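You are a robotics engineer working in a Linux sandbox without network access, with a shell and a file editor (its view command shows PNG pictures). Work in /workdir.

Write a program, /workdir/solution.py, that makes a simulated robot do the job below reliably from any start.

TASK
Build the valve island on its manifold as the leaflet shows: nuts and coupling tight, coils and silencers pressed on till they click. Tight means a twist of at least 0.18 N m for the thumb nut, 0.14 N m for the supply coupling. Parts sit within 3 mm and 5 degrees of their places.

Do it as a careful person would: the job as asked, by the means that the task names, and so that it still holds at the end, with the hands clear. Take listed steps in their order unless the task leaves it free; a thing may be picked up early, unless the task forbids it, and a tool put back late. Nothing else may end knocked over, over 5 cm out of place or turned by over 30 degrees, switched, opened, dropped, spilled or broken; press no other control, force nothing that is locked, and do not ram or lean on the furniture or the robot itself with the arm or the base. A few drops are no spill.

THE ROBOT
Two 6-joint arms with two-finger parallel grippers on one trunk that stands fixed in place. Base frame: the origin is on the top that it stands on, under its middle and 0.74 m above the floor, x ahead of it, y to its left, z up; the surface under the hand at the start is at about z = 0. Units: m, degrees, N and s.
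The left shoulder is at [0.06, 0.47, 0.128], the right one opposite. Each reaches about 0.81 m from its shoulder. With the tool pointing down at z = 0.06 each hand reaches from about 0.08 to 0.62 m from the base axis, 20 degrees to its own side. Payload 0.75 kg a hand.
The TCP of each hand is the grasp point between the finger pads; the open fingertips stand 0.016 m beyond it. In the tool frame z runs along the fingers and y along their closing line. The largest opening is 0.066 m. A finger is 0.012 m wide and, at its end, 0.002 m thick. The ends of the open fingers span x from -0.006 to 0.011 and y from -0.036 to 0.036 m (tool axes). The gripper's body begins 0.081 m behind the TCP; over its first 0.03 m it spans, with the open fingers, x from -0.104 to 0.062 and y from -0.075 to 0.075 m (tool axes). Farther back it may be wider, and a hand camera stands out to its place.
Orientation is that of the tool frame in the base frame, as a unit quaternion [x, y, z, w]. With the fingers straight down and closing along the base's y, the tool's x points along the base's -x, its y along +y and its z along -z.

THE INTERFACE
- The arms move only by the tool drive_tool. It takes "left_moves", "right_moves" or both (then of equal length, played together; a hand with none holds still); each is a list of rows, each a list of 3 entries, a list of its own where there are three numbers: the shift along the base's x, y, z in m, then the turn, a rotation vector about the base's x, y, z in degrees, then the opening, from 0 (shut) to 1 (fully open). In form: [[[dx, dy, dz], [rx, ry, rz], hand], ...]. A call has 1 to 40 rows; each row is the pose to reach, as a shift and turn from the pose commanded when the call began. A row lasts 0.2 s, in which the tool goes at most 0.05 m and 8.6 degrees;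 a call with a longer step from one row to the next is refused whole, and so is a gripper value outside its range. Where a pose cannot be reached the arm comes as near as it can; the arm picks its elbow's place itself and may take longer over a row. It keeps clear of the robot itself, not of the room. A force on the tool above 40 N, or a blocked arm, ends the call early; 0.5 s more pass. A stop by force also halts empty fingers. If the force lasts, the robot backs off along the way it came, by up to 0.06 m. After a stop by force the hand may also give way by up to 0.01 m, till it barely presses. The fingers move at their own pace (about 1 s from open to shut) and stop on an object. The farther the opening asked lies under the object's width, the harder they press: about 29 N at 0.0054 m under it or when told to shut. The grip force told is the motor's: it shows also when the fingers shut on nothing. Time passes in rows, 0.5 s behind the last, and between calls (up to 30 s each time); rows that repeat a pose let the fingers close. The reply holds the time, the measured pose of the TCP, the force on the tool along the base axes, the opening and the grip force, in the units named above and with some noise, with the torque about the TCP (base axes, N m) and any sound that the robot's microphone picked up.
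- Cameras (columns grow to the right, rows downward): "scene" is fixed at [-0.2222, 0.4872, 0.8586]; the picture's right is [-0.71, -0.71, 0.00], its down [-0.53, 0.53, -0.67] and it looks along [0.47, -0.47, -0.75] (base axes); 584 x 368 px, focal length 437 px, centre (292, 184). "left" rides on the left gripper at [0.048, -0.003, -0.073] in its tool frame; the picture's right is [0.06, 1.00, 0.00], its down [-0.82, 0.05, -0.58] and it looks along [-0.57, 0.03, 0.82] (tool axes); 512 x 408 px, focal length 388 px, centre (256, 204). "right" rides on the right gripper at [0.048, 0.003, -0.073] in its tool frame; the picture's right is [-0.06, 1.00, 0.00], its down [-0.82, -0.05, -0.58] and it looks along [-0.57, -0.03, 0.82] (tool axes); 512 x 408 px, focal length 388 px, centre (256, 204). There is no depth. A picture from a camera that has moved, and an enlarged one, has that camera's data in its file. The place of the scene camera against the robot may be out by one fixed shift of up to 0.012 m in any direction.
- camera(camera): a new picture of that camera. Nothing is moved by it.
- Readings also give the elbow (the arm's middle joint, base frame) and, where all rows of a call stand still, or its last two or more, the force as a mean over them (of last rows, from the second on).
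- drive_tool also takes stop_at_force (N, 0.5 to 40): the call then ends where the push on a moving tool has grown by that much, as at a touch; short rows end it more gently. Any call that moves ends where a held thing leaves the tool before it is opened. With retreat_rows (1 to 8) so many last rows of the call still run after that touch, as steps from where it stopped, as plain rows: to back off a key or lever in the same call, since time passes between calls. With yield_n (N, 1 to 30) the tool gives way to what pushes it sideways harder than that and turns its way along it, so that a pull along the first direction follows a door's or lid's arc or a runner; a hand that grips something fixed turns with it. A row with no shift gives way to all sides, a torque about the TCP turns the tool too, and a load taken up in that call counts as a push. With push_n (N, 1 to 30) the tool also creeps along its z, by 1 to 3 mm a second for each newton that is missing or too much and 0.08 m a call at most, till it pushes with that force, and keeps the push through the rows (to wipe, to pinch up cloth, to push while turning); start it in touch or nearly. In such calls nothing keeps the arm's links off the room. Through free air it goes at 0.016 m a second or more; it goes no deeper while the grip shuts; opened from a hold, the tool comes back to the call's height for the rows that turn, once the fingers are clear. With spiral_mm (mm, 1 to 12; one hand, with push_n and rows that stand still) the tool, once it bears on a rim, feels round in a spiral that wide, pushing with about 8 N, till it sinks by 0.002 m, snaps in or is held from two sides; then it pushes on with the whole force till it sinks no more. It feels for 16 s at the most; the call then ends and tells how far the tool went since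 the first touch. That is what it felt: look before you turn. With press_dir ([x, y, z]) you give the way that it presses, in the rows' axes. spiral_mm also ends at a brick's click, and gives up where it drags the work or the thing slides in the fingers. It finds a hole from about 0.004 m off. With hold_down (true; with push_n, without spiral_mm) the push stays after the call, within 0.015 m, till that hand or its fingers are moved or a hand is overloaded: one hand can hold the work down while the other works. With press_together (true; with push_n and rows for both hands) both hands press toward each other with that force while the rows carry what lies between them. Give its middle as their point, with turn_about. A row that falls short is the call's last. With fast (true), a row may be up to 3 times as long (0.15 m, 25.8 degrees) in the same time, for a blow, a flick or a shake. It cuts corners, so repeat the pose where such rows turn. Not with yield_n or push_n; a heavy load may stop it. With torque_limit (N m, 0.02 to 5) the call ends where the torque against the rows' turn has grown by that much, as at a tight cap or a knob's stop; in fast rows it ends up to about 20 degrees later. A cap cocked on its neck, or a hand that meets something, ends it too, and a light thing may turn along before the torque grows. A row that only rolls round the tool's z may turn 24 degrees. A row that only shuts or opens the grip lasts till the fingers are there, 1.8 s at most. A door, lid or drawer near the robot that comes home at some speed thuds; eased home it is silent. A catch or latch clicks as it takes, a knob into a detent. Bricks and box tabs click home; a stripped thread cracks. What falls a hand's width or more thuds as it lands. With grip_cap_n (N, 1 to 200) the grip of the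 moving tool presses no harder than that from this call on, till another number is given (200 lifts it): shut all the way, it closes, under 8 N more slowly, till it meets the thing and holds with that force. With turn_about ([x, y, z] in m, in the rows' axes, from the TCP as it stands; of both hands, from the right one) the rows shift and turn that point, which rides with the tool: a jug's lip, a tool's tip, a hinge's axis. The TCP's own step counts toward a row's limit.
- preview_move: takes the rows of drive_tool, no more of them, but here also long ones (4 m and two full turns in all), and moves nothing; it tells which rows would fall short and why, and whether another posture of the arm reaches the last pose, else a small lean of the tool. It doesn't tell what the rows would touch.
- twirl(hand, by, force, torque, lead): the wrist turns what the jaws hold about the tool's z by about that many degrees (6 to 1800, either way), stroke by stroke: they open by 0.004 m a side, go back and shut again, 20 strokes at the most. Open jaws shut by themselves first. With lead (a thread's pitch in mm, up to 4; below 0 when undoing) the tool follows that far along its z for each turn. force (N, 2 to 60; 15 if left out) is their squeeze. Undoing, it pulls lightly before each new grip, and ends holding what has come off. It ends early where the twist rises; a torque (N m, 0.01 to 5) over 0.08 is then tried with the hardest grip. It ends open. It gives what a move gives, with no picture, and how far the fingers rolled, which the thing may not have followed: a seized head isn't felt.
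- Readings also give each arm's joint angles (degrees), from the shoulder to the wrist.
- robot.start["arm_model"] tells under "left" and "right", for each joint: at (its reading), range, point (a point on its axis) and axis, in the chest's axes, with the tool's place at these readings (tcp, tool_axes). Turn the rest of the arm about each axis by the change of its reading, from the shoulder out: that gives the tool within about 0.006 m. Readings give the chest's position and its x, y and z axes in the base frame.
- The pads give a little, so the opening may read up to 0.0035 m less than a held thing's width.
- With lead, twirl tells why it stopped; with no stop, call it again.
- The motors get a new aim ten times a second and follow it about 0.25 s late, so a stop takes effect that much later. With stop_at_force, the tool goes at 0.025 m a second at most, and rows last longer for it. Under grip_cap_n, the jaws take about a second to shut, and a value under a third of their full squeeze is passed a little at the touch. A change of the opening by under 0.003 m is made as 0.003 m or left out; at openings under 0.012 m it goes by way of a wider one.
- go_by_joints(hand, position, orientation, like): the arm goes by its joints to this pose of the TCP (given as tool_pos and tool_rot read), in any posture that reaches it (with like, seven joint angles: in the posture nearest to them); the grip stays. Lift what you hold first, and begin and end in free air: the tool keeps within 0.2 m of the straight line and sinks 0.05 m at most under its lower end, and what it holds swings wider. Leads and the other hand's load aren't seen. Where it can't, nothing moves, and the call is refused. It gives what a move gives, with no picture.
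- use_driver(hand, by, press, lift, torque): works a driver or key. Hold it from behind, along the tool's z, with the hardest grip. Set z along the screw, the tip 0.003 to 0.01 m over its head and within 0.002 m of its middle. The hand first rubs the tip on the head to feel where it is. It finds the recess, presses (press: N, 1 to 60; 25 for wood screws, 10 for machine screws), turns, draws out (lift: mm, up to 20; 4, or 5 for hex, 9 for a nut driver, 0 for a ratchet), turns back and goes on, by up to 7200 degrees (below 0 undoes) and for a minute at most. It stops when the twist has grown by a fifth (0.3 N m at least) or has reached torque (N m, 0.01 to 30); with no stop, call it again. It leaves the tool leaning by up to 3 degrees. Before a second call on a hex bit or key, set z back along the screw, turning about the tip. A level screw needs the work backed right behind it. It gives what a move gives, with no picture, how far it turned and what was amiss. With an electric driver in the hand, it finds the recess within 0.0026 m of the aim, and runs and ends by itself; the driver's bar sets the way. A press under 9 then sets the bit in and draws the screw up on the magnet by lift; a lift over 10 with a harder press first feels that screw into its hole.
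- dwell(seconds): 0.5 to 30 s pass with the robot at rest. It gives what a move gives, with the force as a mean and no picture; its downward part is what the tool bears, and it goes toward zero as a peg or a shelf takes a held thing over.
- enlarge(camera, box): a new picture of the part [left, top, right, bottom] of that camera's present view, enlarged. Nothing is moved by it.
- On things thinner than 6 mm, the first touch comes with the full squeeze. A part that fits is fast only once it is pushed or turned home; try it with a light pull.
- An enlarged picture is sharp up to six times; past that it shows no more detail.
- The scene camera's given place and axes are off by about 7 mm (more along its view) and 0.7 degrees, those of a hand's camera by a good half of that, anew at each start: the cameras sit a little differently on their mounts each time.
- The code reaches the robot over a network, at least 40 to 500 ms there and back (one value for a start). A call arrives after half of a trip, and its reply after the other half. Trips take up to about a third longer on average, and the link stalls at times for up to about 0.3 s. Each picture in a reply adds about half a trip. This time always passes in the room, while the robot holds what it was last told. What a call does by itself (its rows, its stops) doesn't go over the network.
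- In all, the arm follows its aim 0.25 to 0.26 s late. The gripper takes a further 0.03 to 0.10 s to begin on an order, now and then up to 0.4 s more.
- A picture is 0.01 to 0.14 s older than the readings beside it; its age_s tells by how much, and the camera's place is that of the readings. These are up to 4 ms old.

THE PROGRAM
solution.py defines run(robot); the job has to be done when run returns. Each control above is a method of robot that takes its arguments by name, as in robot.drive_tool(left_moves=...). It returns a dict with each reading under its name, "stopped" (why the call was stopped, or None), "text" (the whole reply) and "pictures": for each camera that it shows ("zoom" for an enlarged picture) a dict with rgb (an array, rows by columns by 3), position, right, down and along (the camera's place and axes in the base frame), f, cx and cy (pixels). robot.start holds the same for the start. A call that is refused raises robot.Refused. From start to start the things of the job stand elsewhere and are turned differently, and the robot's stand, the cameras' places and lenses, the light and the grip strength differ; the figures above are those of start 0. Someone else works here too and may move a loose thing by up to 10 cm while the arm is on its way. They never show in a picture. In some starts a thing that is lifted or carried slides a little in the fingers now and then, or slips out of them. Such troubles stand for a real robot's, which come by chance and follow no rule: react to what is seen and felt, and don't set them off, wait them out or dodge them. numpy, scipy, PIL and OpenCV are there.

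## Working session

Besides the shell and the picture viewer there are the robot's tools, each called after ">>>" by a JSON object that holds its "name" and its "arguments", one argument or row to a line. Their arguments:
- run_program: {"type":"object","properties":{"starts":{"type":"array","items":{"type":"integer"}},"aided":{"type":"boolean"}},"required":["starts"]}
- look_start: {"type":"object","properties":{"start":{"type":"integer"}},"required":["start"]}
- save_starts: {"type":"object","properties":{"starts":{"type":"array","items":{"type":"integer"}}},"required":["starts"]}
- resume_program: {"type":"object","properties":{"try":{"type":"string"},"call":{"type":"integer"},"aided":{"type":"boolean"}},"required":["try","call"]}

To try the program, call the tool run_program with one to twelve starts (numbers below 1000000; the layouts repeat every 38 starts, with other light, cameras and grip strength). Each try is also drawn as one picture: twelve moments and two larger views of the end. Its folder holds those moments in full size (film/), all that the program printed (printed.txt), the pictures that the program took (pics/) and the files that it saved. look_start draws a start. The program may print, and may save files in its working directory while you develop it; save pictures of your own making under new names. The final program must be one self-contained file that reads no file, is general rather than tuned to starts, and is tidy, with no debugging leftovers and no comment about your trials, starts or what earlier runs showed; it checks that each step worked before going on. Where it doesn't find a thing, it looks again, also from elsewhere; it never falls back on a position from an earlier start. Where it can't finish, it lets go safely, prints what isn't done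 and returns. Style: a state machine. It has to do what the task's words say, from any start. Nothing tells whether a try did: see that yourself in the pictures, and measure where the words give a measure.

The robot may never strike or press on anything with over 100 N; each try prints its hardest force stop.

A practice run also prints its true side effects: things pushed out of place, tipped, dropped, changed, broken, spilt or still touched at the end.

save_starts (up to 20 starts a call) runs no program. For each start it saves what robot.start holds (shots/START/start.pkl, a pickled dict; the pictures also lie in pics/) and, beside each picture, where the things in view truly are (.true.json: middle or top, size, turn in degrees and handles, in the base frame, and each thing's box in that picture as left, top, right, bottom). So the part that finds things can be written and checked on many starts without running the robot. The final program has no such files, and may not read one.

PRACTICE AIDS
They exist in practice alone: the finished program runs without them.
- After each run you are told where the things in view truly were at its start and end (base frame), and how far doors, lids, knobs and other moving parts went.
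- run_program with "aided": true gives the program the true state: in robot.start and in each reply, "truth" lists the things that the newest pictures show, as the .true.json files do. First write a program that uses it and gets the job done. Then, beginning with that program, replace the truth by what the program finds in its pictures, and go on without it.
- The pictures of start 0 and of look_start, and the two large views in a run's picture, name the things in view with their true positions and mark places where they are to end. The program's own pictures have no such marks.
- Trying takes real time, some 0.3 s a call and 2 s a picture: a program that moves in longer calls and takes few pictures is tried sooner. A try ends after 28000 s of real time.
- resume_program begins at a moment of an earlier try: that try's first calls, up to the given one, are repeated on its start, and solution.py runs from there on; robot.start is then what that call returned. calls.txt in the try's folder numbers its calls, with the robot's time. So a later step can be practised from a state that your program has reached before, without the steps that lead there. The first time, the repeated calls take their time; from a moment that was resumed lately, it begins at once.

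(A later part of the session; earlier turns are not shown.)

```bash
cd /workdir; cat src/j_plan.py src/k_scene.py src/l_look.py
```

```text
# ---------------------------------------------------------------------------------------------
# Planning: what an arm can reach without touching anything, and by which way.
# ---------------------------------------------------------------------------------------------

TRAVEL_HEIGHT = 130.0
SPARE_REACH = 14.0


class Relief:
    """The height of whatever stands on each square millimetre of the table."""

    CORNER = np.array([-200, -800])

    def __init__(self, things):
        self.height = np.full((1100, 1600), -100, np.float32)
        self.grown = {}
        for shape, T, *_ in things:
            for normals, offsets, _, _, corners in shape.hulls:
                corners, n = apply(T, corners)[:, :2] - self.CORNER, normals @ T[:3, :3].T
                low, high = (np.clip(v, 0, self.height.shape).astype(int) for v in (corners.min(0), corners.max(0) + 2))
                x, y = (np.arange(a, b) + c for a, b, c in zip(low, high, self.CORNER))
                room = offsets + n @ T[:3, 3] - x[:, None, None] * n[:, 0] - y[:, None] * n[:, 1]
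                level = room / np.where(np.abs(n[:, 2]) < 1e-6, 1e-6, n[:, 2])
                top, bottom = level[..., n[:, 2] > -1e-6].min(-1), level[..., n[:, 2] <= -1e-6].max(-1)
                patch = self.height[low[0]:high[0], low[1]:high[1]]
                np.maximum(patch, np.where(top >= bottom, top, -100), out=patch)

    def touches(self, points, margin):
        """For arrays of points (..., point, 3): whether any comes within the margin of a thing."""
        if margin not in self.grown:
            form = cv2.MORPH_ELLIPSE if margin < 10 else cv2.MORPH_RECT
            self.grown[margin] = cv2.dilate(self.height, cv2.getStructuringElement(form, (2 * margin + 1,) * 2)) + margin
        cell = np.clip(np.round(points[..., :2] - self.CORNER), 0, np.subtract(self.height.shape, 1)).astype(int)
        return (points[..., 2] < self.grown[margin][cell[..., 0], cell[..., 1]]).any(-1)


def strain(arm, tools):
    """How hard these poses of the tool are on the arm: 0 if easy, infinite if out of its reach."""
    q = arm.joints_for(tools)
    room = np.minimum(q - arm.chain.range[:, 0], arm.chain.range[:, 1] - q).min(-1)
    spare = arm.chain.spare_reach(tools)
    return np.where((room > 5) & (spare > SPARE_REACH), 2 * ramp(spare, 70, SPARE_REACH) ** 2 + ramp(room, 22, 5), np.inf)


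def forearm_points(arm, tools):
    elbow, wrist = arm.chain.links(arm.chain.inverse(tools))[:2]
    return elbow[..., None, :] + (wrist - elbow)[..., None, :] * np.linspace(0, 1, 12)[:, None]


def crowding(arm, tools, opening, relief, margins=(1, 3, 5)):
    """How near the hand comes to things at these poses: 0 if clear, infinite if it touches."""
    tips, wrist = apply(tools, fingers(round(opening)).probes), apply(tools, WRIST.probes)
    lowest = wrist[..., 2].min(-1)
    touches = (relief.touches(tips, margins[0]) | relief.touches(wrist, 7) | (tips[..., 2].min(-1) < 1) | (lowest < 9)
               | relief.touches(forearm_points(arm, tools), 45))
    tight = sum(0.7 * relief.touches(tips, margin) for margin in margins[1:]) + 1.0 * relief.touches(wrist, 16) + ramp(lowest, 20, 9)
    return np.where(touches, np.inf, tight)


def lean_of(tools):
    """How far tools lean from pointing straight down."""
    return np.degrees(np.arccos(np.clip(-tools[..., 2, 2], -1, 1)))


def grip_costs(arm, kind, poses, relief, play, care=1):
    """For each pose of a part and each grip: the cost of being there, the fingers open by `play`."""
    tools = poses[:, None] @ kind.grips
    lean, skew = lean_of(tools), np.abs(tools[..., 2, 1])
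    cost = np.where((lean < 55) & (skew < 0.3), lean / 30 + ramp(lean, 50, 55) + 4 * skew + kind.grip_costs, np.inf)
    open_ = np.isfinite(cost)
    cost[open_] += care * np.maximum(strain(arm, tools[open_]), strain(arm, shift(z=20) @ tools[open_]))
    for width in np.unique(kind.widths):
        open_ = np.argwhere(np.isfinite(cost) & (kind.widths == width))
        for first in range(0, len(open_), 500):
            some = tuple(open_[first:first + 500].T)
            cost[some] += crowding(arm, tools[some], min(width + play, OPEN), relief)
    return cost


def vantages(arm, point, distance, relief, near, slants=(35, 22, 48), azimuths=range(0, 360, 15), seen_from=()):
    """Poses of the tool, the best first, from which its camera looks at a point; `near` is a
    posture to keep close to, `seen_from` are earlier views to differ from."""
    cameras = np.array([pose(point) @ spin(Z, azimuth) @ spin(X, 180 + slant) @ shift(z=-distance) @ spin(Z, roll)
                        for slant in slants for azimuth in azimuths for roll in (0, -30, 30, -60, 60)])
    tools = cameras @ inv(arm.mount)
    cost = strain(arm, tools) + np.abs(arm.joints_for(tools) - near) @ [1, 1, 1, 1, 1, 0.5] / 100
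    cost += np.abs(lean_of(cameras) - slants[0]) / 20 + np.where(tools[:, 2, 3] < 78, np.inf, 0)
    for view in seen_from:
        cost += 4 * ramp(cameras[:, :3, 2] @ view.camera[:3, 2], 0.75, 0.95)
    open_ = np.isfinite(cost)
    cost[open_] += crowding(arm, tools[open_], OPEN, relief, (9, 16))
    ends = point + np.c_[circle(14, 6), np.zeros(6)]
    for end in ends:
        line = end + (cameras[:, None, :3, 3] - end) * np.linspace(0.15, 1, 50)[:, None]
        cost += 0.5 * relief.touches(line, 1)
    order = np.argsort(cost)
    return tools[order[np.isfinite(cost[order])]]


def drawn_in(arm, T, radius=np.inf):
    """The pose, moved level toward the shoulder till it is within easy reach and this radius."""
    T = T.copy()
    for _ in range(40):
        out = (T[:3, 3] - arm.chain.tool * T[:3, 2] - arm.chain.shoulder) * [1, 1, 0]
        if arm.chain.spare_reach(T) > SPARE_REACH + 6 and norm(out) < radius:
            break
        T[:3, 3] -= 8 * unit(out)
    return T


def route(arm, goal, relief, load=np.zeros((0, 3))):
    """A path of joint angles to a pose that clears everything, or None. `load`: the points of what
    the hand holds, in the tool's frame."""
    points = np.vstack([fingers(round(max(arm.width, arm.opening))).probes, load])

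    def raised(T, height, radius=np.inf):
        return drawn_in(arm, shift(z=max(0, height - apply(T, np.vstack([points, WRIST.probes]))[:, 2].min())) @ T, radius)

    def clear(q0, q1, margins):
        tools = arm.tool_at(arm.path(q0, q1, 8, 2))
        return not np.any(relief.touches(apply(tools, points), margins[0]) | relief.touches(apply(tools, WRIST.probes), margins[1])
                          | relief.touches(forearm_points(arm, tools), 45) | np.isinf(strain(arm, tools[3:-3])).any())

    def ways():
        first, last = arm.q, arm.joints_for(goal)
        if norm(goal[:3, 3] - arm.tool[:3, 3]) < 120:
            yield [first, first, last, last]
        for height, radius in ((TRAVEL_HEIGHT, np.inf), (TRAVEL_HEIGHT, 420), (TRAVEL_HEIGHT, 320), (300, 420)):
            stops = [raised(T, height, r) for T, r in ((arm.tool, np.inf), (arm.tool, radius), (goal, radius), (goal, np.inf))]
            up, inward, outward, down = np.clip(arm.joints_for(np.array(stops)), *(arm.chain.range + [9, -9]).T)
            for turning in ([], [np.r_[inward[:3], outward[3:]]], [np.r_[outward[:3], inward[3:]]]):
                yield [first, up, inward, *turning, outward, down, last]

    for margins in ((16, 16), (5, 7), (1, 3)):
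        for way in ways():
            legs = [(k, a, b) for k, (a, b) in enumerate(zip(way, way[1:])) if not np.abs(b - a).max() < 0.01]
            # The first leg leads straight up and away, and the last one straight down.
            if not np.isnan(way).any() and all(k == 0 or clear(a, b, (1, 3) if k == len(way) - 2 else margins) for k, a, b in legs):
                return np.vstack([arm.q] + [arm.path(a, b)[1:] for _, a, b in legs] + [way[-1]] * (not legs))
    return None


# ---------------------------------------------------------------------------------------------
# What is known of the table: the seats on the manifold in the leaflet's order, and the parts.
# ---------------------------------------------------------------------------------------------

class Seat:
    """A part's place on the manifold; what it slides onto stands `entry` above that place."""

    def __init__(self, name, kind, place, height, entry):
        self.name, self.kind, self.entry = name, kind, entry
        self.local = shift(*place, DECK + height)
        self.filled = False
        self.waits_for = None    # another seat that must be filled before this one's part is tightened
        self.attempts = 0

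    def poses(self, manifold):
        return np.array([manifold @ self.local @ spin(Z, angle) for angle in range(0, 360, 15 if self.kind.round else self.kind.period)])


def leaflet_steps():
    order = [SILVER, RED, BLANK, SILVER]
    seats = [Seat(f"{kind.name} on station {k + 1}", kind, STATIONS[k], 0, 8) for k, kind in enumerate(order)]
    seats.append(Seat("clamp bar", BAR, (0, STUDS[0][1]), STEP, STUD_TOP - STEP))
    seats += [Seat(f"thumb nut {k + 1}", NUT, place, STEP + BAR_HEIGHT, STUD_TOP - STEP - BAR_HEIGHT) for k, place in enumerate(STUDS)]
    seats[-2].waits_for = seats[-1]    # one tight nut alone would lever the bar's other end up
    seats += [Seat(f"coil on station {k + 1}", COIL, (STATIONS[k][0], STEM_Y), HEAD, STEM_TOP - HEAD)
              for k, kind in enumerate(order) if kind is not BLANK]
    seats += [Seat(f"silencer {k + 1}", SILENCER, place, 0, 10) for k, place in enumerate(EXHAUSTS)]
    return seats + [Seat("supply coupling", COUPLING, SUPPLY, 0, 9.3)]


class Part:
    """A loose part, with the evidence that it is of this kind and lies so."""

    def __init__(self, evidence, kind, T):
        self.evidence, self.kind, self.T = evidence, kind, T
        self.confirmed = False

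    @property
    def place(self):
        return apply(self.T, self.kind.shape.middle)[:2]

    @property
    def fallen(self):
        return all(rest[2, :3] @ self.T[2, :3] < 0.99 for rest in self.kind.usual)

    @property
    def perched(self):
        return apply(self.T, self.kind.shape.corners)[:, 2].min() > 8


class Scene:
    def __init__(self, arms):
        self.arms = arms
        self.calibration = Calibration(arms)
        self.leaflet = None
        self.seats = leaflet_steps()
        self.loose = []
        self.guesses = []

    @property
    def manifold(self):
        return self.calibration.manifold

    def fitted(self, but=None):
        return [(seat.kind.shape, self.manifold @ seat.local) for seat in self.seats if seat.filled and seat is not but]

    def island(self, but=None):
        """The manifold with what is fitted on it, as one shape."""
        return joined([(MANIFOLD, np.eye(4))] + [(seat.kind.shape, seat.local) for seat in self.seats if seat.filled and seat is not but])

    def fixtures(self, but=None):
        return robot_stands(self.arms) + [(MANIFOLD, self.manifold), (LEAFLET, self.leaflet)] + self.fitted(but)

    def things(self, but=None):
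        return self.fixtures(but) + [(part.kind.shape, part.T) for part in self.loose + self.guesses if part is not but]

    def relief(self, but=None):
        return Relief(self.things(but))

    def blockers(self, view):
        return [own_fingers(view)] + [(shape, T, 1.5) for shape, T in [(MANIFOLD, self.manifold)] + self.fitted()]

    def colours(self, view):
        return Colours(view, covered(view, self.fixtures(), 4))

    def next_seat(self):
        """The first seat to be done; a part that has waited to be tightened counts as loose again."""
        for seat in self.seats:
            if seat.waits_for and seat.waits_for.filled:
                seat.filled, seat.waits_for = False, None
                self.loose.append(Part(100, seat.kind, self.manifold @ seat.local))
        return next((seat for seat in self.seats if not seat.filled), None)

    def missing(self, kind):
        needed = sum(seat.kind is kind and not seat.filled for seat in self.seats)
        return needed - sum(part.kind is kind for part in self.loose)


def settled(kind, T):
    """The pose, laid flat on the table in the nearest way that the part can lie."""
    rest = max(kind.rests, key=lambda rest: rest[2, :3] @ T[2, :3])
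    turn = T[:3, :3] @ rest[:3, :3].T
    angle = np.degrees(np.arctan2(turn[1, 0] - turn[0, 1], turn[0, 0] + turn[1, 1]))
    return place_on_table(*apply(T, kind.shape.middle)[:2], angle) @ rest


# ---------------------------------------------------------------------------------------------
# Looking round: the survey of the table, and close looks.
# ---------------------------------------------------------------------------------------------

# The camera's distance from the shoulder, its bearing toward the middle, the tool's angle from upright.
SURVEY = [(260, -10, 147), (400, 0, 140), (250, 25, 147), (400, 25, 135), (400, 48, 128), (420, 65, 140), (400, 80, 147), (250, 70, 147)]


def overlook(arm, radius, bearing, tilt, height=420):
    T = spin(Z, arm.chain.hand * bearing) @ spin(Y, tilt) @ spin(Z, arm.chain.hand * 168)
    camera = arm.chain.shoulder * [1, 1, 0] + apply(spin(Z, arm.chain.hand * bearing), [radius, 0, height])
    return pose(camera - T[:3, :3] @ arm.mount[:3, 3], T[:3, :3])


class Eyes:
    def __init__(self, scene):
        self.scene = scene
        self.busy = None

    def travel(self, arm, goals, relief=None, load=np.zeros((0, 3))):
        """Takes the arm to the first of the goals to which there is a clear way."""
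        if self.busy not in (None, arm):
            self.park()
        self.busy = arm
        relief = relief or self.scene.relief()
        for goal in goals[:12]:
            path = route(arm, goal, relief, load)
            if path is not None:
                stop = arm.follow(path)
                if stop:
                    raise Trouble(f"the {arm.name} arm was stopped: {stop}")
                return
        raise Trouble(f"no clear way for the {arm.name} arm")

    def park(self):
        if self.busy:
            self.busy.drift = np.eye(4)
            self.travel(self.busy, [overlook(self.busy, *SURVEY[0])])
            self.busy = None

    def look_at(self, arm, point, distance, near=None, **options):
        relief = self.scene.relief()
        arm.drift, arm.opening = np.eye(4), OPEN
        self.travel(arm, vantages(arm, point, distance, relief, arm.q if near is None else near, **options), relief)
        return arm.look()

    def raise_arms(self):
        for arm in self.scene.arms:
            arm.go(drawn_in(arm, shift(z=45) @ arm.tool, 380))
        for arm in self.scene.arms:
            arm.go(overlook(arm, *SURVEY[0]))

    def survey(self, variant=0):
        """Views of the whole table; each variant takes them from other places."""
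        self.park()
        views = []
        for arm in self.scene.arms:
            arm.drift, arm.opening = np.eye(4), OPEN
            for radius, bearing, tilt in SURVEY:
                arm.go(overlook(arm, radius, bearing - 9 * (variant % 3), tilt + 4 * (variant % 2)))
                views.append(arm.look())
            arm.go(overlook(arm, *SURVEY[0]))
        return views

    def find_manifold(self, views):
        calibration, arms = self.scene.calibration, self.scene.arms
        for arm in arms:
            calibration.sight_fingers(arm, [view for view in views if view.arm is arm])
        refresh(views)

        def shown(view, T):
            return Contour(MANIFOLD, T, view, [own_fingers(view)]).weight.sum()

        middle = shift((PLATE[0] + PLATE[1]) / 2)
        guess = guess_manifold(views, robot_stands(arms))
        best = [view for arm in arms for view in sorted((v for v in views if v.arm is arm), key=lambda v: -shown(v, guess))[:2]]
        ways = [[seek_manifold(view, [guess @ middle @ spin(Z, end + angle) @ inv(middle) for angle in range(-12, 13, 3)],
                               [own_fingers(view)], 70) for view in best] for end in (0, 180)]
        fits = max(ways, key=lambda fits: sum(f.amount for f in fits))
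        for view, found in zip(best, fits):
            if found.quality > 0.6:
                calibration.sight_manifold(view, found)
        T = max(fits, key=lambda f: f.amount).T
        calibration.manifold = place_on_table(*T[:2, 3], heading(T))
        calibration.solve()
        refresh(views)
        calibration.sightings = []
        for view in views:
            if shown(view, calibration.manifold) > 50:
                self.sight_manifold(view, 16)
        calibration.solve()
        refresh(views)

    def sight_manifold(self, view, span):
        found = seek_manifold(view, [self.scene.manifold], [own_fingers(view)], span)
        if found.quality > 0.6:
            self.scene.calibration.sight_manifold(view, found)

    def find_leaflet(self, views):
        guess = guess_leaflet(views, robot_stands(self.scene.arms) + [(MANIFOLD, self.scene.manifold)])
        T = fit(LEAFLET, guess, views, belief([10, 10, 1, 0.1, 0.1, 3]), (), (12, 8, 5)).T
        self.scene.leaflet = place_on_table(*T[:2, 3], heading(T))

    def calibrate_close(self, views):
        for arm in self.scene.arms[::-1]:
            ends = apply(self.scene.manifold, [(x, 0, DECK) for x in (-98, 70)])
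            point = min(ends, key=lambda end: norm(end - arm.chain.shoulder))
            for azimuth in (0, 90, 180, 270):
                try:
                    view = self.look_at(arm, point, 190, azimuths=range(azimuth - 30, azimuth + 31, 15))
                except Trouble:
                    continue
                self.sight_manifold(view, 10)
                self.scene.calibration.solve()
        refresh(views)

    def arm_for(self, place):
        return min(self.scene.arms, key=lambda arm: norm(arm.chain.shoulder[:2] - place) - 120 * (arm is self.busy))

    def guess_parts(self, views, fallen):
        """What may lie at the places where the views show something that is not yet known."""
        scene = self.scene
        colours = [scene.colours(view) for view in views]
        guesses = [Part(100, BAR, guess_bar(colours))] if scene.missing(BAR) > 0 else []
        for part in scene.loose + guesses:
            for c in colours:
                c.hidden |= cover(c.view, part.kind.shape, part.T, 7)
        for place in odd_places(colours)[:24]:
            best = sorted(colours, key=lambda c: -c.share_seen(place) + norm(c.view.camera[:2, 3] - place) / 4000)[:2]
            best = [c for c in best if c.share_seen(place) > 0.5]
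            if best and all(norm(part.place - place) > 20 for part in scene.loose + guesses):
                score, kind, T = recognise(place, best, scene.blockers, SMALL_KINDS, fallen)[0]
                guesses.append(Part(score, kind, settled(kind, T)))
                note('guess', place, kind.name, score)
        return guesses

    def identify(self, guess, fallen):
        """Looks closely at a guessed part, from up to three sides: the part that lies there, or None."""
        scene, views, scores, poses = self.scene, [], {}, {}
        kinds, distance = ([BAR], 270) if guess.kind is BAR else (SMALL_KINDS, 190)
        arm = self.arm_for(guess.place)
        while True:
            view = self.look_at(arm, np.r_[guess.place, 12], distance, seen_from=views)
            views.append(view)
            found = recognise(guess.place, [scene.colours(view)], scene.blockers, kinds, fallen)
            for score, kind, T in found:
                scores.setdefault(kind, []).append(score)
                if score == max(scores[kind]):
                    poses[kind] = view, T
            ranks = sorted(kinds, key=lambda kind: -np.mean(scores[kind]))
            first, second = ([np.mean(scores[kind]) for kind in ranks] + [0])[:2]
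            view, T = poses[ranks[0]]
            close = fit(ranks[0].shape, T, [view], on_table(T, lift=1.5), scene.blockers(view))
            note('identify', guess.place, [(k.name, round(s)) for s, k, _ in found[:3]], ranks[0].name, close.quality)
            keep('check', kind=ranks[0].name, T=close.T, camera=views[-1].camera, place=guess.place)
            if first > 40 and first > 1.7 * second and close.quality > 0.5 or len(views) == 3 and first > 22 and close.quality > 0.4:
                return Part(first, ranks[0], settled(ranks[0], close.T))
            if len(views) == 3 or first < 10 * len(views):
                return None

    def take_stock(self, views, wanted, fallen=()):
        """Identifies what the views show, the likeliest things first, till no wanted kind is missing."""
        scene = self.scene
        scene.guesses = self.guess_parts(views, fallen)

        def promise(guess):
            hand = (self.busy or scene.arms[0]).tool[:2, 3]
            return min(guess.evidence, 45) * (1 if scene.missing(guess.kind) > 0 else 0.5) - norm(guess.place - hand) / 50

        while scene.guesses and any(scene.missing(kind) > 0 for kind in wanted):
            guess = max(scene.guesses, key=promise)
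            try:
                part = self.identify(guess, fallen)
            except Trouble as trouble:
                note('cannot look', guess.place, trouble)
                part = None
            scene.guesses.remove(guess)
            if part and all(norm(other.place - part.place) > 12 for other in scene.loose):
                scene.loose.append(part)
        scene.guesses = []

    def look_round(self, place):
        """Two views of the table round a place."""
        views = []
        for _ in range(2):
            views.append(self.look_at(self.arm_for(place), np.r_[place, 0], 380, slants=(30, 20, 40), seen_from=views))
        return views

    def inspect(self, arm, seat, views):
        """Looks at a seat from a new side: the fit of its part on or just over it."""
        scene, shape = self.scene, seat.kind.shape
        goal = scene.manifold @ seat.local
        view = self.look_at(arm, apply(goal, shape.middle), 250 if seat.kind is BAR else 190, slants=(48, 38, 28), seen_from=views)
        views.append(view)
        island, blockers = scene.island(but=seat), [own_fingers(view)]
        found = fit(island, scene.manifold, [view], as_seen(view, scene.manifold, 3, 1), blockers + [(shape, goal, 3)], (5, 3, 1.5, 0.7))
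        view.camera = scene.manifold @ inv(found.T) @ view.camera
        starts = [goal @ shift(z=z) @ spin(Z, angle) for z in np.arange(0, seat.entry + 3, 3)
                  for angle in (range(0, 60, 15) if seat.kind is COUPLING else [0])]
        prior = belief([0.7, 0.7, 3, 2, 2, 10 if seat.kind.round else 2])
        fits = [fit(shape, T, [view], prior, blockers + [(island, scene.manifold, -0.3)], (2, 1, 0.6)) for T in starts]
        best = max(fits, key=lambda f: f.quality)
        note('inspect', seat.name, found.quality, best.quality, twist_of(inv(goal) @ best.T), [f.quality for f in fits[:6]])
        keep('check', kind=seat.kind.name, T=best.T, camera=view.camera)
        return best
```

```bash
cd /workdir; cat src/m_moves.py src/n_hand.py
```

```text
# ---------------------------------------------------------------------------------------------
# Choosing the next move: straight to the seat, or by way of the table, to change arm or grip.
# ---------------------------------------------------------------------------------------------

PICK_PLAY, SEAT_PLAY, TURN_PLAY = 14, 4, 6
RELAY_COST = 3.0


class Move:
    """Take `part` with this arm and grip to the pose `goal`, which is on the table if `relay`."""

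    def __init__(self, cost, part, arm, grip, goal, relay):
        self.cost, self.part, self.arm, self.grip, self.goal, self.relay = cost, part, arm, grip, goal, relay


def free_spots(arms, relief, radius):
    """Roomy places on the table: some that both arms reach, and some for each arm alone."""
    room = cv2.distanceTransform((relief.height < 0).astype(np.uint8), cv2.DIST_L2, 3)
    cells = grid(10).reshape(-1, 2)
    room = room[tuple((cells - Relief.CORNER).astype(int).T)]
    reach = np.array([np.linalg.norm(cells - arm.chain.shoulder[:2], axis=1) for arm in arms])
    spots = []
    for count, merit in [(9, np.minimum(room, 60) - np.maximum(reach.max(0) - 520, 0) / 2)] + [
            (3, np.minimum(room, 130) - np.abs(own - 400) / 3 - np.abs(cells[:, 1]) / 8) for own in reach]:
        merit = np.where((room > radius + 8) & (cells[:, 0] > 40), merit, -np.inf)
        for _ in range(count):
            best = np.argmax(merit)
            if np.isfinite(merit[best]):
                spots.append(cells[best])
                merit[np.linalg.norm(cells - cells[best], axis=1) < 30] = -np.inf
    return spots


class Moves:
    """The costs, by arm and grip, of bringing a part to its seat."""

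    def __init__(self, scene, seat, part):
        self.arms, self.part, self.relief = scene.arms, part, scene.relief(but=part)
        self.goals = seat.poses(scene.manifold)
        self.at_seat = self.costs(self.goals, SEAT_PLAY, care=3)
        self.at_seat[..., lean_of(part.kind.grips) > part.kind.lean + 1] = np.inf
        self.finish = self.at_seat.min(1)

    def costs(self, poses, play, care=1):
        return np.array([grip_costs(arm, self.part.kind, poses, self.relief, play, care) for arm in self.arms])

    def relays(self):
        """Poses on the table, and the cost of going on to the seat from setting the part down there."""
        kind = self.part.kind
        rests = kind.rests if self.part.fallen else kind.usual
        stops = np.array([place_on_table(*spot, angle) @ rest for spot in free_spots(self.arms, self.relief, kind.shape.radius)
                          for angle in range(0, 360, 30) for rest in rests])
        at_stop, onward = self.costs(stops, PICK_PLAY), self.finish
        for _ in range(4):
            via = at_stop + (at_stop + onward[:, None]).min((0, 2))[:, None] + RELAY_COST
            onward = np.minimum(self.finish, via.min(1))
        return stops, via

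    def best(self):
        pick = self.costs(self.part.T[None], PICK_PLAY)[:, 0]
        ways = [(self.goals, self.at_seat, False)]
        if (pick + self.finish).min() > RELAY_COST:
            ways.append((*self.relays(), True))
        moves = []
        for poses, costs, relay in ways:
            total = pick[:, None] + costs
            a, goal, grip = np.unravel_index(np.argmin(total), total.shape)
            moves.append(Move(total.min(), self.part, self.arms[a], grip, poses[goal], relay))
        return min(moves, key=lambda move: move.cost)

    def place_to_put_down(self, arm, grip):
        stops, via = self.relays()
        costs = via[self.arms.index(arm), :, grip]
        if np.isinf(costs.min()):
            raise Trouble(f"no place to put the {self.part.kind.name} down")
        return stops[np.argmin(costs)]


# ---------------------------------------------------------------------------------------------
# Handling a part: picking it up, carrying it and setting it down.
# ---------------------------------------------------------------------------------------------

class Handling:
    """One move of one part. `held` is the part's pose in the tool's frame."""

    def __init__(self, eyes, move):
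        self.eyes, self.scene, self.arm, self.part, self.goal = eyes, eyes.scene, move.arm, move.part, move.goal
        self.kind, self.grip = move.part.kind, move.grip
        self.held = self.taken = inv(self.kind.grips[move.grip])
        self.width = self.kind.widths[move.grip]
        self.doubt = (2, 0.5)    # how far the camera may be from where it is thought to be

    @property
    def part_pose(self):
        return self.arm.tool @ self.held

    @property
    def holding(self):
        return self.arm.opening == 0 and self.arm.width > 8

    def tool_for(self, T):
        return T @ inv(self.held)

    def error(self):
        """How the part stands against its goal, in the goal's frame."""
        return twist_of(inv(self.goal) @ self.part_pose)

    def lift(self, height, step=20):
        T = shift(z=height) @ self.arm.tool
        self.arm.go(drawn_in(self.arm, T) if height > 25 else T, step)

    def approach(self):
        """Hovers over the part and looks at it once more; tells whether it still lies there."""
        arm, part, shape = self.arm, self.part, self.kind.shape
        grasp = self.tool_for(part.T)
        arm.drift, arm.opening = np.eye(4), min(self.width + (SEAT_PLAY + 4 if part.perched else PICK_PLAY), OPEN)
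        rise = apply(part.T, shape.corners)[:, 2].max() + 12 - apply(grasp, fingers(round(arm.opening)).corners)[:, 2].min()
        self.eyes.travel(arm, [drawn_in(arm, shift(z=rise) @ grasp)])
        view = arm.look()
        blockers = self.scene.blockers(view)
        if part.perched:
            self.measure_island(view, part.T)
            found = fit(shape, part.T, [view], belief([1.5] * 3 + [3] * 3), blockers[:1])
            part.T = found.T
            return found.quality > 0.35
        start, score = evidence(shape, part.T, self.scene.colours(view), blockers, 8, 1)
        rough = fit(shape, part.T, [view], on_table(part.T, 5, 1.5), blockers, (2.5, 1.2), start)
        note('hover', self.kind.name, score, rough.quality)
        if not part.confirmed and (score < 15 or rough.quality < 0.35) or rough.quality < 0.25:
            return False
        close = arm.enlarge(view, apply(rough.T, shape.corners))
        found = fit(shape, rough.T, [close], on_table(rough.T, 5, 2), blockers, (1.5, 0.7, 0.4))
        part.T = settled(self.kind, found.T)
        arm.drift = shift(z=(apply(part.T, shape.middle) - apply(found.T, shape.middle))[2])
        note('   close', found.quality, arm.drift[2, 3], twist_of(inv(grasp @ self.held) @ part.T))
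        keep('hover', kind=self.kind.name, T=found.T, camera=close.camera, mount=arm.mount, width=arm.width)
        return True

    def grasp(self):
        """Shuts the fingers on the part; tells whether they stand as far apart as they should."""
        arm, part = self.arm, self.part
        grasp = self.tool_for(part.T)
        for _ in range(3):
            arm.go(grasp, 10)
            if np.abs(twist_of(inv(grasp) @ arm.tool)[:3]).max() < 1.6:
                break
        seen = inv(arm.tool) @ part.T
        arm.grip(0)
        note('gripped', arm.width, self.width, arm.reply[arm.name + '_gripper_force'], twist_of(inv(grasp) @ arm.tool))
        self.held = self.taken = shift(*(seen - self.held)[:3, 3] * [1, 0, 1]) @ self.held
        return -5 < arm.width - self.width < 2

    def carry(self, height):
        load = apply(self.held, self.kind.shape.probes)
        self.eyes.travel(self.arm, [drawn_in(self.arm, self.tool_for(shift(z=height) @ self.goal))], load=load)
        if not self.holding:
            raise Dropped(f"the {self.arm.name} hand is empty")

    def measure_held(self, view, reaches=(2.5, 1.2, 0.6)):
        """The part is most likely where it was taken; a clearly better fit shows that it has slid."""
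        tool, shape = self.arm.tool, self.kind.shape
        A = adjoint(shift(z=-8) @ self.taken)
        blockers = [own_fingers(view, 0.8)]
        firm, slid = (fit(shape, tool @ self.taken, [view], A.T @ belief(spread) @ A, blockers, wider + reaches, tool @ self.held)
                      for spread, wider in (([1, 0.4, 1, 0.5, 0.5, 0.5], ()), ([4, 0.5, 4, 1, 5, 1], (5, 3))))
        found = slid if slid.amount > 1.15 * firm.amount else firm
        keep('held', kind=self.kind.name, T=found.T, before=tool @ self.taken, camera=view.camera, mount=self.arm.mount, width=self.arm.width)
        note('held', firm.quality, slid.quality, found.amount, twist_of(inv(self.taken) @ inv(tool) @ found.T), 'SLID' * (found is slid))
        self.held = inv(tool) @ found.T
        if found is slid:
            self.taken = self.held

    def measure_island(self, view, part_pose):
        """Corrects the arm's pose by where the view shows the manifold and what is fitted on it."""
        arm, manifold = self.arm, self.scene.manifold
        blockers = [own_fingers(view), (self.kind.shape, part_pose, 1.5)]
        found = fit(self.scene.island(), manifold, [view], as_seen(view, manifold, *self.doubt), blockers, (4, 2.5, 1.2, 0.6))
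        self.doubt = (0.8, 0.2)
        keep('island', T=found.T, camera=view.camera, filled=[s.filled for s in self.scene.seats])
        change = manifold @ inv(found.T)
        note('island', found.quality, found.amount, twist_of(inv(self.goal) @ change @ self.goal))
        arm.drift = change @ arm.drift
        view.camera = change @ view.camera

    def sink(self, height):
        """Lowers the part straight down to a height over its goal, levelling it on the way."""
        x, y, _, _, _, turn = self.error()
        self.arm.go(self.tool_for(shift(z=height) @ self.goal @ shift(x, y) @ spin(Z, turn)), 4, free=False, hold=2)
        note('sunk', height, self.error(), self.arm.reply['stopped'], self.arm.reply.get('heard'))

    def release(self):
        self.arm.push(0.5)
        self.arm.grip(self.width + SEAT_PLAY)
        note('released', self.error())
        self.lift(25, 8)
        self.lift(30)

    def set_down(self):
        arm = self.arm
        self.carry(30)
        self.measure_held(arm.look())
        arm.go(self.tool_for(shift(z=6) @ self.goal), 10)
        arm.go(shift(z=self.goal[2, 3] - 5 - self.part_pose[2, 3]) @ arm.tool, 4, free=False, hold=2)
        self.part.T, self.part.confirmed = settled(self.kind, self.part_pose), False
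        self.release()
        self.scene.loose.append(self.part)
```

```bash
cd /workdir; cat src/o_fit.py src/p_job.py; cat dev/shim.py
```

```text
# ---------------------------------------------------------------------------------------------
# Fitting a part: sliding it onto its seat, and pressing or screwing it home.
# ---------------------------------------------------------------------------------------------

# Aims beside the measured one, along the tool's x and y, for a part that does not go on.
DITHERS = [(0, 0), (0, 0), (1.4, 0), (-1.4, 0), (0, 1.2), (0, -1.2), (2.6, 0), (-2.6, 0)]
PITCH = 1.25
WRIST_FRICTION = 0.05    # N m; it shows in the twist that is read


class Fitting(Handling):
    def __init__(self, eyes, move, seat):
        super().__init__(eyes, move)
        self.seat = seat
        self.sector = self.axis = self.thread_left = None

    def look_over(self, closely=False):
        view = self.arm.look()
        self.measure_held(view)
        self.measure_island(view, self.part_pose)
        if closely:
            self.measure_held(self.arm.enlarge(view, apply(self.part_pose, self.kind.shape.corners), 1.1), (1.2, 0.6, 0.35))
        note('error', self.error())

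    def well_held(self):
        """Whether the part can go onto its seat as it now sits in the fingers."""
        if self.kind.fixing == "screw":
            return norm(self.held[:2, 3]) < 2.5 and angle_between(self.held[:3, 2], -Z) < 3
        tool = self.tool_for(self.goal)[None]
        relief = self.scene.relief()
        return np.isfinite(strain(self.arm, tool) + crowding(self.arm, tool, self.width, relief, (0,)))[0]

    def align(self, dither):
        arm, height = self.arm, self.seat.entry + 5
        arm.go(self.tool_for(shift(z=height) @ self.goal), 8)
        self.look_over(closely=True)
        if norm(self.error()[:2]) > 3:
            arm.go(self.tool_for(shift(z=height) @ self.goal), 8)
        if abs(self.error()[2] - height) > 2:
            arm.dip(self.error()[2] - height)
        aim = self.goal[:3, 3] + arm.tool[:3, :2] @ dither
        for _ in range(12):
            turn = 0 if self.kind.round else self.error()[5]
            if np.hypot(norm((self.part_pose[:3, 3] - aim)[:2]), turn * RAD * self.kind.shape.radius) < 0.8:
                break
            arm.nudge(self.held[:3, 3], aim, -turn)
        note('aligned', dither, self.error(), _)

    def slide_on(self):
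        for dither in DITHERS:
            self.align(dither)
            snapshot(self.eyes, 'aligned')
            self.arm.clicked = False
            self.arm.dip(self.error()[2] - self.seat.entry + 6, free=False, hold=2)
            note('dipped', self.error()); truth_note(self.kind)
            if self.catch_thread() if self.kind.fixing == "screw" else self.enter():
                return True
            note('MISSED'); truth_note(self.kind)
            self.lift(self.seat.entry + 8 - self.error()[2], 8)
            self.look_over()
            if not self.well_held():
                break
        return False

    def enter(self):
        self.sink(max(self.seat.entry - 12, -3))
        if self.kind is BAR:
            self.look_over()
        error = self.error()
        return error[2] < self.seat.entry - 5.5 and (self.kind is not BAR or abs(error[4]) < 2.5)

    def press_home(self):
        """Presses the part down; tells whether it has clicked, if it is one that clicks."""
        arm = self.arm
        if self.seat.entry > 10:
            self.sink(-3)
        posture = arm.q
        for force in (6, 12, 18, 24, 30) if self.kind.fixing == "snap" else (8,):
            if not arm.clicked:
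                arm.push(force, posture)
                note('pushed', force, self.error(), arm.reply[arm.name + '_force'], arm.reply['stopped'], arm.reply.get('heard'))
        return arm.clicked or self.kind.fixing == "set"

    def plan_strokes(self):
        """Finds the sector in which the wrist can roll over the seat, and turns the goal to its start."""
        arm = self.arm
        rolls = np.arange(-164, 165, 4)
        q = np.tile(arm.joints_for(self.tool_for(self.goal)), (len(rolls), 1))
        q[:, 5] = arm.chain.hand * rolls
        tools = arm.tool_at(q)
        free = np.isfinite(crowding(arm, tools, self.width + TURN_PLAY, self.scene.relief(), (2,)))
        sectors = np.flatnonzero(np.diff(np.r_[0, free, 0])).reshape(-1, 2) - [0, 1]
        first, last = max(sectors, key=np.ptp, default=(0, 0))
        self.sector = rolls[first], rolls[last]
        note('sector', self.sector)
        if np.ptp(self.sector) < 64:
            raise Trouble(f"no room to turn the {self.kind.name}")
        self.goal = self.goal @ spin(Z, heading(inv(self.goal) @ tools[first + 1] @ self.held))

    def bear(self, force):
        """Keeps the hand over the thread, at the part's height, and presses with a force."""
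        posture = self.arm.joints_for(shift(z=self.thread_left) @ self.axis)
        self.arm.push(force, np.r_[posture[:5], self.arm.q[5]], 2)

    def stay_on_axis(self, thread_left):
        self.thread_left = thread_left
        self.axis = shift(z=-thread_left) @ self.arm.tool

    def stroke(self, most=360):
        """Rolls the wrist on, to the end of its sector at most; tells whether the twist stopped it."""
        arm, before = self.arm, self.arm.rolled
        stop = arm.roll(min(self.sector[1] - before, most), torque_limit=0.12)
        self.thread_left = max(self.thread_left - PITCH * (arm.rolled - before) / 360, 0)
        note('stroke', arm.rolled - before, self.error()[:5], self.thread_left, '%.2fx' % arm.twist, arm.width, stop and 'STOP', arm.reply.get('heard')); truth_note(self.kind)
        return stop

    def regrip(self, roll):
        """Opens the fingers, rolls toward this angle by whole flats of the part and grips again."""
        arm = self.arm
        self.bear(0.5)
        arm.grip(self.width + TURN_PLAY)
        arm.roll(60 * int((roll - arm.rolled) / 59))
        too_high = (arm.tool - self.axis)[2, 3] - self.thread_left
        if abs(too_high) > 3:
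            arm.dip(too_high)
        arm.grip(0)
        note('   regrip', too_high, (arm.tool - self.axis)[2, 3] - self.thread_left)
        if arm.width < self.width - 5:
            raise Dropped(f"the {self.kind.name} is not between the fingers")

    def on_thread(self):
        """Pulls lightly: a part that the thread holds does not come up."""
        arm = self.arm
        before = self.error()[2]
        self.bear(-5)
        note('pulled', self.error()[2] - before, self.error(), arm.reply[arm.name + '_force']); truth_note(self.kind)
        if self.error()[2] - before > 2.5:
            return False
        self.bear(2)
        return True

    def catch_thread(self):
        arm = self.arm
        arm.push(4)
        note('pushed', self.error()); truth_note(self.kind)
        self.stay_on_axis(self.kind.thread)
        self.stroke()
        return self.on_thread()

    def run_down(self, height):
        """Turns the part till so much of its thread is left; tells whether the twist stopped it first."""
        while self.thread_left > height + 0.05:
            if self.arm.rolled > self.sector[1] - 10:
                self.regrip(self.sector[0])
            if self.stroke((self.thread_left - height) / PITCH * 360):
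                return True
        return False

    def screw_loosely(self):
        """Leaves the part just short of its seat; if it has come to bear, it is undone a little."""
        if self.run_down(0.4) and self.thread_left < 2:
            self.regrip(self.sector[1])
            self.arm.roll(max(self.sector[0] - self.arm.rolled, -300))
        self.bear(0.5)
        return True

    def tighten(self):
        """Turns on in small steps; tells the highest twist that the part has borne twice running."""
        arm, twists = self.arm, [0, 0]
        enough = self.kind.tight + WRIST_FRICTION + 0.04
        for _ in range(9):
            if arm.rolled > self.sector[1] - 5 or min(twists[-2:]) > enough:
                break
            arm.roll(5)
            twists.append(arm.twist)
        note('tighten', ['%.2fx' % t for t in twists[2:]], arm.width, arm.reply.get('heard')); truth_note(self.kind)
        return np.minimum(twists[1:], twists[:-1]).max() - WRIST_FRICTION

    def screw_home(self):
        """Runs the part down its thread and tightens it; tells whether it is tight."""
        arm, borne, tries = self.arm, 0.0, 0
        for _ in range(int(3600 / (np.ptp(self.sector) // 60 * 60)) + 8):
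            if arm.rolled > self.sector[1] - 10:
                self.regrip(self.sector[0])
            if borne > 0.06 or self.stroke():
                self.bear(0.5)
                twist = self.tighten()
                borne, tries = max(borne, twist), tries + (twist > 0.06)
                if borne > self.kind.tight + 0.04 or tries == 8:
                    break
                if arm.rolled - self.sector[0] > 58:
                    self.regrip(self.sector[0])
        self.bear(0.5)
        return borne > self.kind.tight


# ---------------------------------------------------------------------------------------------
# The job, as a state machine: each state is a method that returns the next state.
# ---------------------------------------------------------------------------------------------

MOST_ATTEMPTS = 14    # for each seat, counting relays and searches
MOST_TROUBLES = 25


class Job:
    def __init__(self, robot):
        self.robot = robot
        self.scene = Scene([Arm(robot, name) for name in ("left", "right")])
        self.eyes = Eyes(self.scene)
        self.seat = self.move = self.hand = self.last_place = None
        self.fallen = set()    # the kinds of which a part was dropped
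        self.surveys = self.troubles = 0

    def run(self, state):
        while state:
            note('STATE', state.__name__)
            try:
                state = state()
            except (Trouble, self.robot.Refused) as trouble:
                print(f"While in '{state.__name__}': {trouble}")
                note('TROUBLE', trouble)
                self.troubles += 1
                if state == self.finish:
                    state = None
                elif self.troubles > MOST_TROUBLES:
                    state = self.finish
                elif self.scene.leaflet is None:
                    state = self.survey
                else:
                    state = self.after_drop if isinstance(trouble, Dropped) else self.recover
        undone = [seat.name for seat in self.scene.seats if not seat.filled]
        print("Not done: " + ", ".join(undone) if undone else "The valve island is built.")

    def begin(self):
        self.eyes.raise_arms()
        return self.survey

    def whole_table(self):
        self.surveys += 1
        return self.eyes.survey(self.surveys - 1)

    def survey(self):
        if self.surveys == 3:
            return self.finish
        views = self.whole_table()
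        self.eyes.find_manifold(views)
        self.eyes.find_leaflet(views)
        self.eyes.calibrate_close(views)
        snapshot(self.eyes, 'calibrated')
        self.eyes.take_stock(views, SMALL_KINDS + [BAR])
        return self.choose

    def choose(self):
        snapshot(self.eyes, 'choose')
        self.hand = None
        self.seat = self.scene.next_seat()
        if self.seat is None or self.seat.attempts == MOST_ATTEMPTS:
            return self.finish
        self.seat.attempts += 1
        moves = [Moves(self.scene, self.seat, part).best() for part in self.scene.loose if part.kind is self.seat.kind]
        self.move = min(moves, key=lambda move: move.cost - 100 * move.part.perched, default=None)
        if self.move is None:
            return self.search
        note('MOVE', self.seat.name, self.move.arm.name, self.move.grip, self.move.cost, self.move.relay, self.move.part.place, self.move.goal[:3, 3])
        if np.isinf(self.move.cost):
            print(f"No way to take the {self.seat.kind.name}")
            return self.finish
        self.hand = Fitting(self.eyes, self.move, self.seat)
        return self.approach

    def search(self):
        """Looks for the part that the seat needs: where it was last, then all over the table."""
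        kind, scene = self.seat.kind, self.scene
        if self.last_place is not None:
            place, self.last_place = self.last_place, None
            self.eyes.take_stock(self.eyes.look_round(place), [kind], self.fallen)
            for part in scene.loose:
                part.confirmed |= part.kind is kind and norm(part.place - place) < 10
        else:
            self.eyes.take_stock(self.whole_table(), [kind], self.fallen)
            self.fallen.add(kind)
            self.seat.attempts = min(self.seat.attempts + 2 * (scene.missing(kind) > 0), MOST_ATTEMPTS)
        return self.choose

    def lose_part(self):
        self.scene.loose.remove(self.hand.part)
        self.last_place = self.hand.part.place

    def approach(self):
        if self.hand.approach():
            return self.grasp
        self.lose_part()
        return self.search

    def grasp(self):
        hand = self.hand
        good = hand.grasp()
        self.lose_part()
        if not good:
            hand.arm.grip(hand.width + PICK_PLAY)
            hand.lift(50)
            self.fallen.add(hand.kind)
            return self.search
        if hand.part.perched and hand.kind.fixing == "screw":
            hand.plan_strokes()
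            hand.stay_on_axis(max(hand.error()[2], 0))
            if hand.on_thread():
                return self.fasten
        hand.lift(25 if hand.part.perched else 20)
        self.last_place = None
        return self.relay if self.move.relay else self.bring

    def relay(self):
        self.hand.set_down()
        return self.choose

    def put_down(self):
        hand = self.hand
        hand.goal = Moves(self.scene, self.seat, hand.part).place_to_put_down(hand.arm, hand.grip)
        return self.relay

    def bring(self):
        hand = self.hand
        if hand.kind.fixing == "screw":
            hand.plan_strokes()
        hand.carry(self.seat.entry + 22)
        hand.look_over()
        return self.slide_on if hand.well_held() else self.put_down

    def slide_on(self):
        return self.fasten if self.hand.slide_on() else self.put_down

    def fasten(self):
        hand = self.hand
        if hand.kind.fixing != "screw":
            fast = hand.press_home()
        else:
            fast = hand.screw_loosely() if self.seat.waits_for else hand.screw_home()
        hand.release()
        return self.inspect if fast else self.inspect_loose

    def inspect(self, fast=True):
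        """Looks at the seat, from up to three sides, till it is clear how its part sits."""
        seat, views, fits = self.seat, [], []
        seat.filled = True    # while the arm moves round it
        while len(fits) < 3:
            fits.append(self.eyes.inspect(self.hand.arm, seat, views))
            truth_note(seat.kind)
            error = twist_of(inv(self.scene.manifold @ seat.local) @ fits[-1].T)
            seated = norm(error[:2]) < 2 and -3 < error[2] < (3 if seat.waits_for else 1.8) and norm(error[3:5]) < 3.5
            if fast and seated and fits[-1].quality > 0.4:
                return self.choose
            if not fast and fits[-1].quality > 0.5:
                break
        seat.filled = False
        best = max(fits, key=lambda found: found.quality)
        if best.quality > 0.4:
            self.scene.loose.append(Part(100, seat.kind, best.T))
            return self.choose
        self.fallen.add(seat.kind)
        self.last_place = best.T[:2, 3]
        return self.search

    def inspect_loose(self):
        return self.inspect(fast=False)

    def after_drop(self):
        hand = self.hand
        self.fallen.add(hand.kind)
        self.last_place = hand.arm.tool[:2, 3]
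        at_seat = norm(hand.part_pose[:3, 3] - (self.scene.manifold @ self.seat.local)[:3, 3]) < self.seat.entry + 30
        hand.arm.grip(hand.width + SEAT_PLAY)
        hand.lift(50)
        self.robot.dwell(seconds=3)
        return self.inspect_loose if at_seat else self.search

    def recover(self):
        if self.hand and self.hand.holding:
            self.hand.lift(30)
            return self.put_down
        if self.eyes.busy:
            arm = self.eyes.busy
            arm.go(drawn_in(arm, shift(z=40) @ arm.tool))
        return self.choose

    def finish(self):
        """Lets go of anything that is still held, where it can rest, and takes the hands clear."""
        if self.hand and self.hand.holding:
            self.hand.arm.go(shift(z=-self.hand.arm.tool[2, 3]) @ self.hand.arm.tool, 8, stop_at_force=15)
            self.hand.release()
        self.eyes.park()


def run(robot):
    job = Job(robot)
    job.run(job.begin)


import pickle, time, traceback
class LogRobot:
    def __init__(s,robot):
        s._r=robot; s.Refused=robot.Refused; s.start=robot.start; s._log=[]; s._last={}; s._rec('start',{},robot.start,0); s._notes=open('notes.txt','w')
    def _rec(s,name,kw,r,dt):
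        e={k:v for k,v in r.items() if k!='pictures'}
        e['pictures']={c:{k:v for k,v in p.items() if k!='rgb'} for c,p in r.get('pictures',{}).items()}
        s._last.update({h:np.array(r[h+'_tool_pos']) for h in('left','right') if h+'_tool_pos' in r})
        s._log.append(dict(name=name,kw=kw,r=e,dt=dt,extra=[]))
    def __getattr__(s,name):
        f=getattr(s._r,name)
        def call(**kw):
            t=time.time(); r=f(**kw); s._rec(name,kw,r,time.time()-t); return r
        return call
    def _save(s):
        pickle.dump(s._log,open('log.pkl','wb')); s._notes.flush()
LOG=[None]
def _fmt(x):
    if isinstance(x,(float,np.floating)): return '%.2f'%x
    if isinstance(x,(list,tuple)): return '('+' '.join(_fmt(y) for y in x)+')'
    if isinstance(x,np.ndarray): return '['+' '.join(_fmt(y) for y in x)+']'
    return str(x)
def note(*a):
    print(len(LOG[0]._log)-1+BASE[0],*[_fmt(x) for x in a],file=LOG[0]._notes)
def keep(tag,**d): LOG[0]._log[-1]['extra'].append((tag,d))
BASE=[0]
_KINDS={k.name:k for k in SMALL_KINDS+[BAR]}
def snapshot(eyes,tag=''):
    sc=eyes.scene; cal=sc.calibration
    d=dict(call=len(LOG[0]._log)-1+BASE[0],busy=eyes.busy and eyes.busy.name,manifold=cal.manifold,leaflet=sc.leaflet,
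      arms={a.name:{k:v for k,v in vars(a).items() if k not in('robot','chain','reply')} for a in sc.arms},
      chains={a.name:vars(a.chain) for a in sc.arms},
      fs={a.name:v for a,v in cal.finger_sightings.items()},sight=[(s[0].name,)+s[1:] for s in cal.sightings],
      seats=[{k:(v and 1 if k=="waits_for" else v) for k,v in vars(s).items() if k!="kind"} for s in sc.seats],
      loose=[dict(vars(p),kind=p.kind.name) for p in sc.loose])
    pickle.dump(d,open('snap_%d.pkl'%d['call'],'wb')); note('SNAP',tag); LOG[0]._save()
def restore(robot,d):
    arms=[]
    for n,v in d['arms'].items():
        a=Arm.__new__(Arm); vars(a).update(v); a.robot=robot; a.chain=Chain.__new__(Chain); vars(a.chain).update(d['chains'][n]); a.chain.range[4,0]=10; arms.append(a)
    A={a.name:a for a in arms}; sc=Scene(arms); cal=sc.calibration
    cal.manifold=d['manifold']; sc.leaflet=d['leaflet']; cal.finger_sightings={A[n]:v for n,v in d['fs'].items()}; cal.sightings=[(A[s[0]],)+s[1:] for s in d['sight']]
    for s,v in zip(sc.seats,d['seats']): vars(s).update({k:x for k,x in v.items() if k not in('local','entry','name')})
    for s in sc.seats: s.attempts=0
    sc.seats[5].waits_for=None if d["seats"][5].get("waits_for",1) is None else sc.seats[6]
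    for v in d['loose']:
        p=Part(v['evidence'],_KINDS[v['kind']],v['T']); vars(p).update({k:x for k,x in v.items() if k!='kind'}); sc.loose.append(p)
    BASE[0]=d['call']
    if LOG[0]: LOG[0]._log[0]['base']=d['call']
    return sc,A.get(d['busy'])
NAMES={'silver air valve':'silver valve','red air valve':'red valve','solenoid coil':'coil','exhaust silencer':'silencer'}
def truth_note(kind,high=0.045):
    for t in LOG[0]._log[-1]['r'].get('truth',[]):
        if NAMES.get(t['name'],t['name'])==kind.name and t['centre'][2]>high and min(norm(np.array(t['centre'][:2])-LOG[0]._last[h][:2]) for h in LOG[0]._last)<0.09+(high==0): note('   TRUE',np.array(t['centre'])*1000,t['yaw'],t['tilt'])
def resumed(robot):
    job=Job.__new__(Job); job.robot=robot; job.scene,busy=restore(robot,SNAP); job.eyes=Eyes(job.scene); job.eyes.busy=busy
    job.seat=job.move=job.hand=job.last_place=None; job.fallen=set(); job.surveys=1; job.troubles=0
    for a in job.scene.arms: a.clicked=False
    return job
if SNAP and 'EXPERIMENT' not in globals():
    def run(robot):
        job=resumed(robot); job.run(job.choose)
_run=run
def run(robot):
    LOG[0]=r=LogRobot(robot)
    try: _run(r)
    except Exception:
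        print(traceback.format_exc()[-1200:])
    finally: r._save()
```

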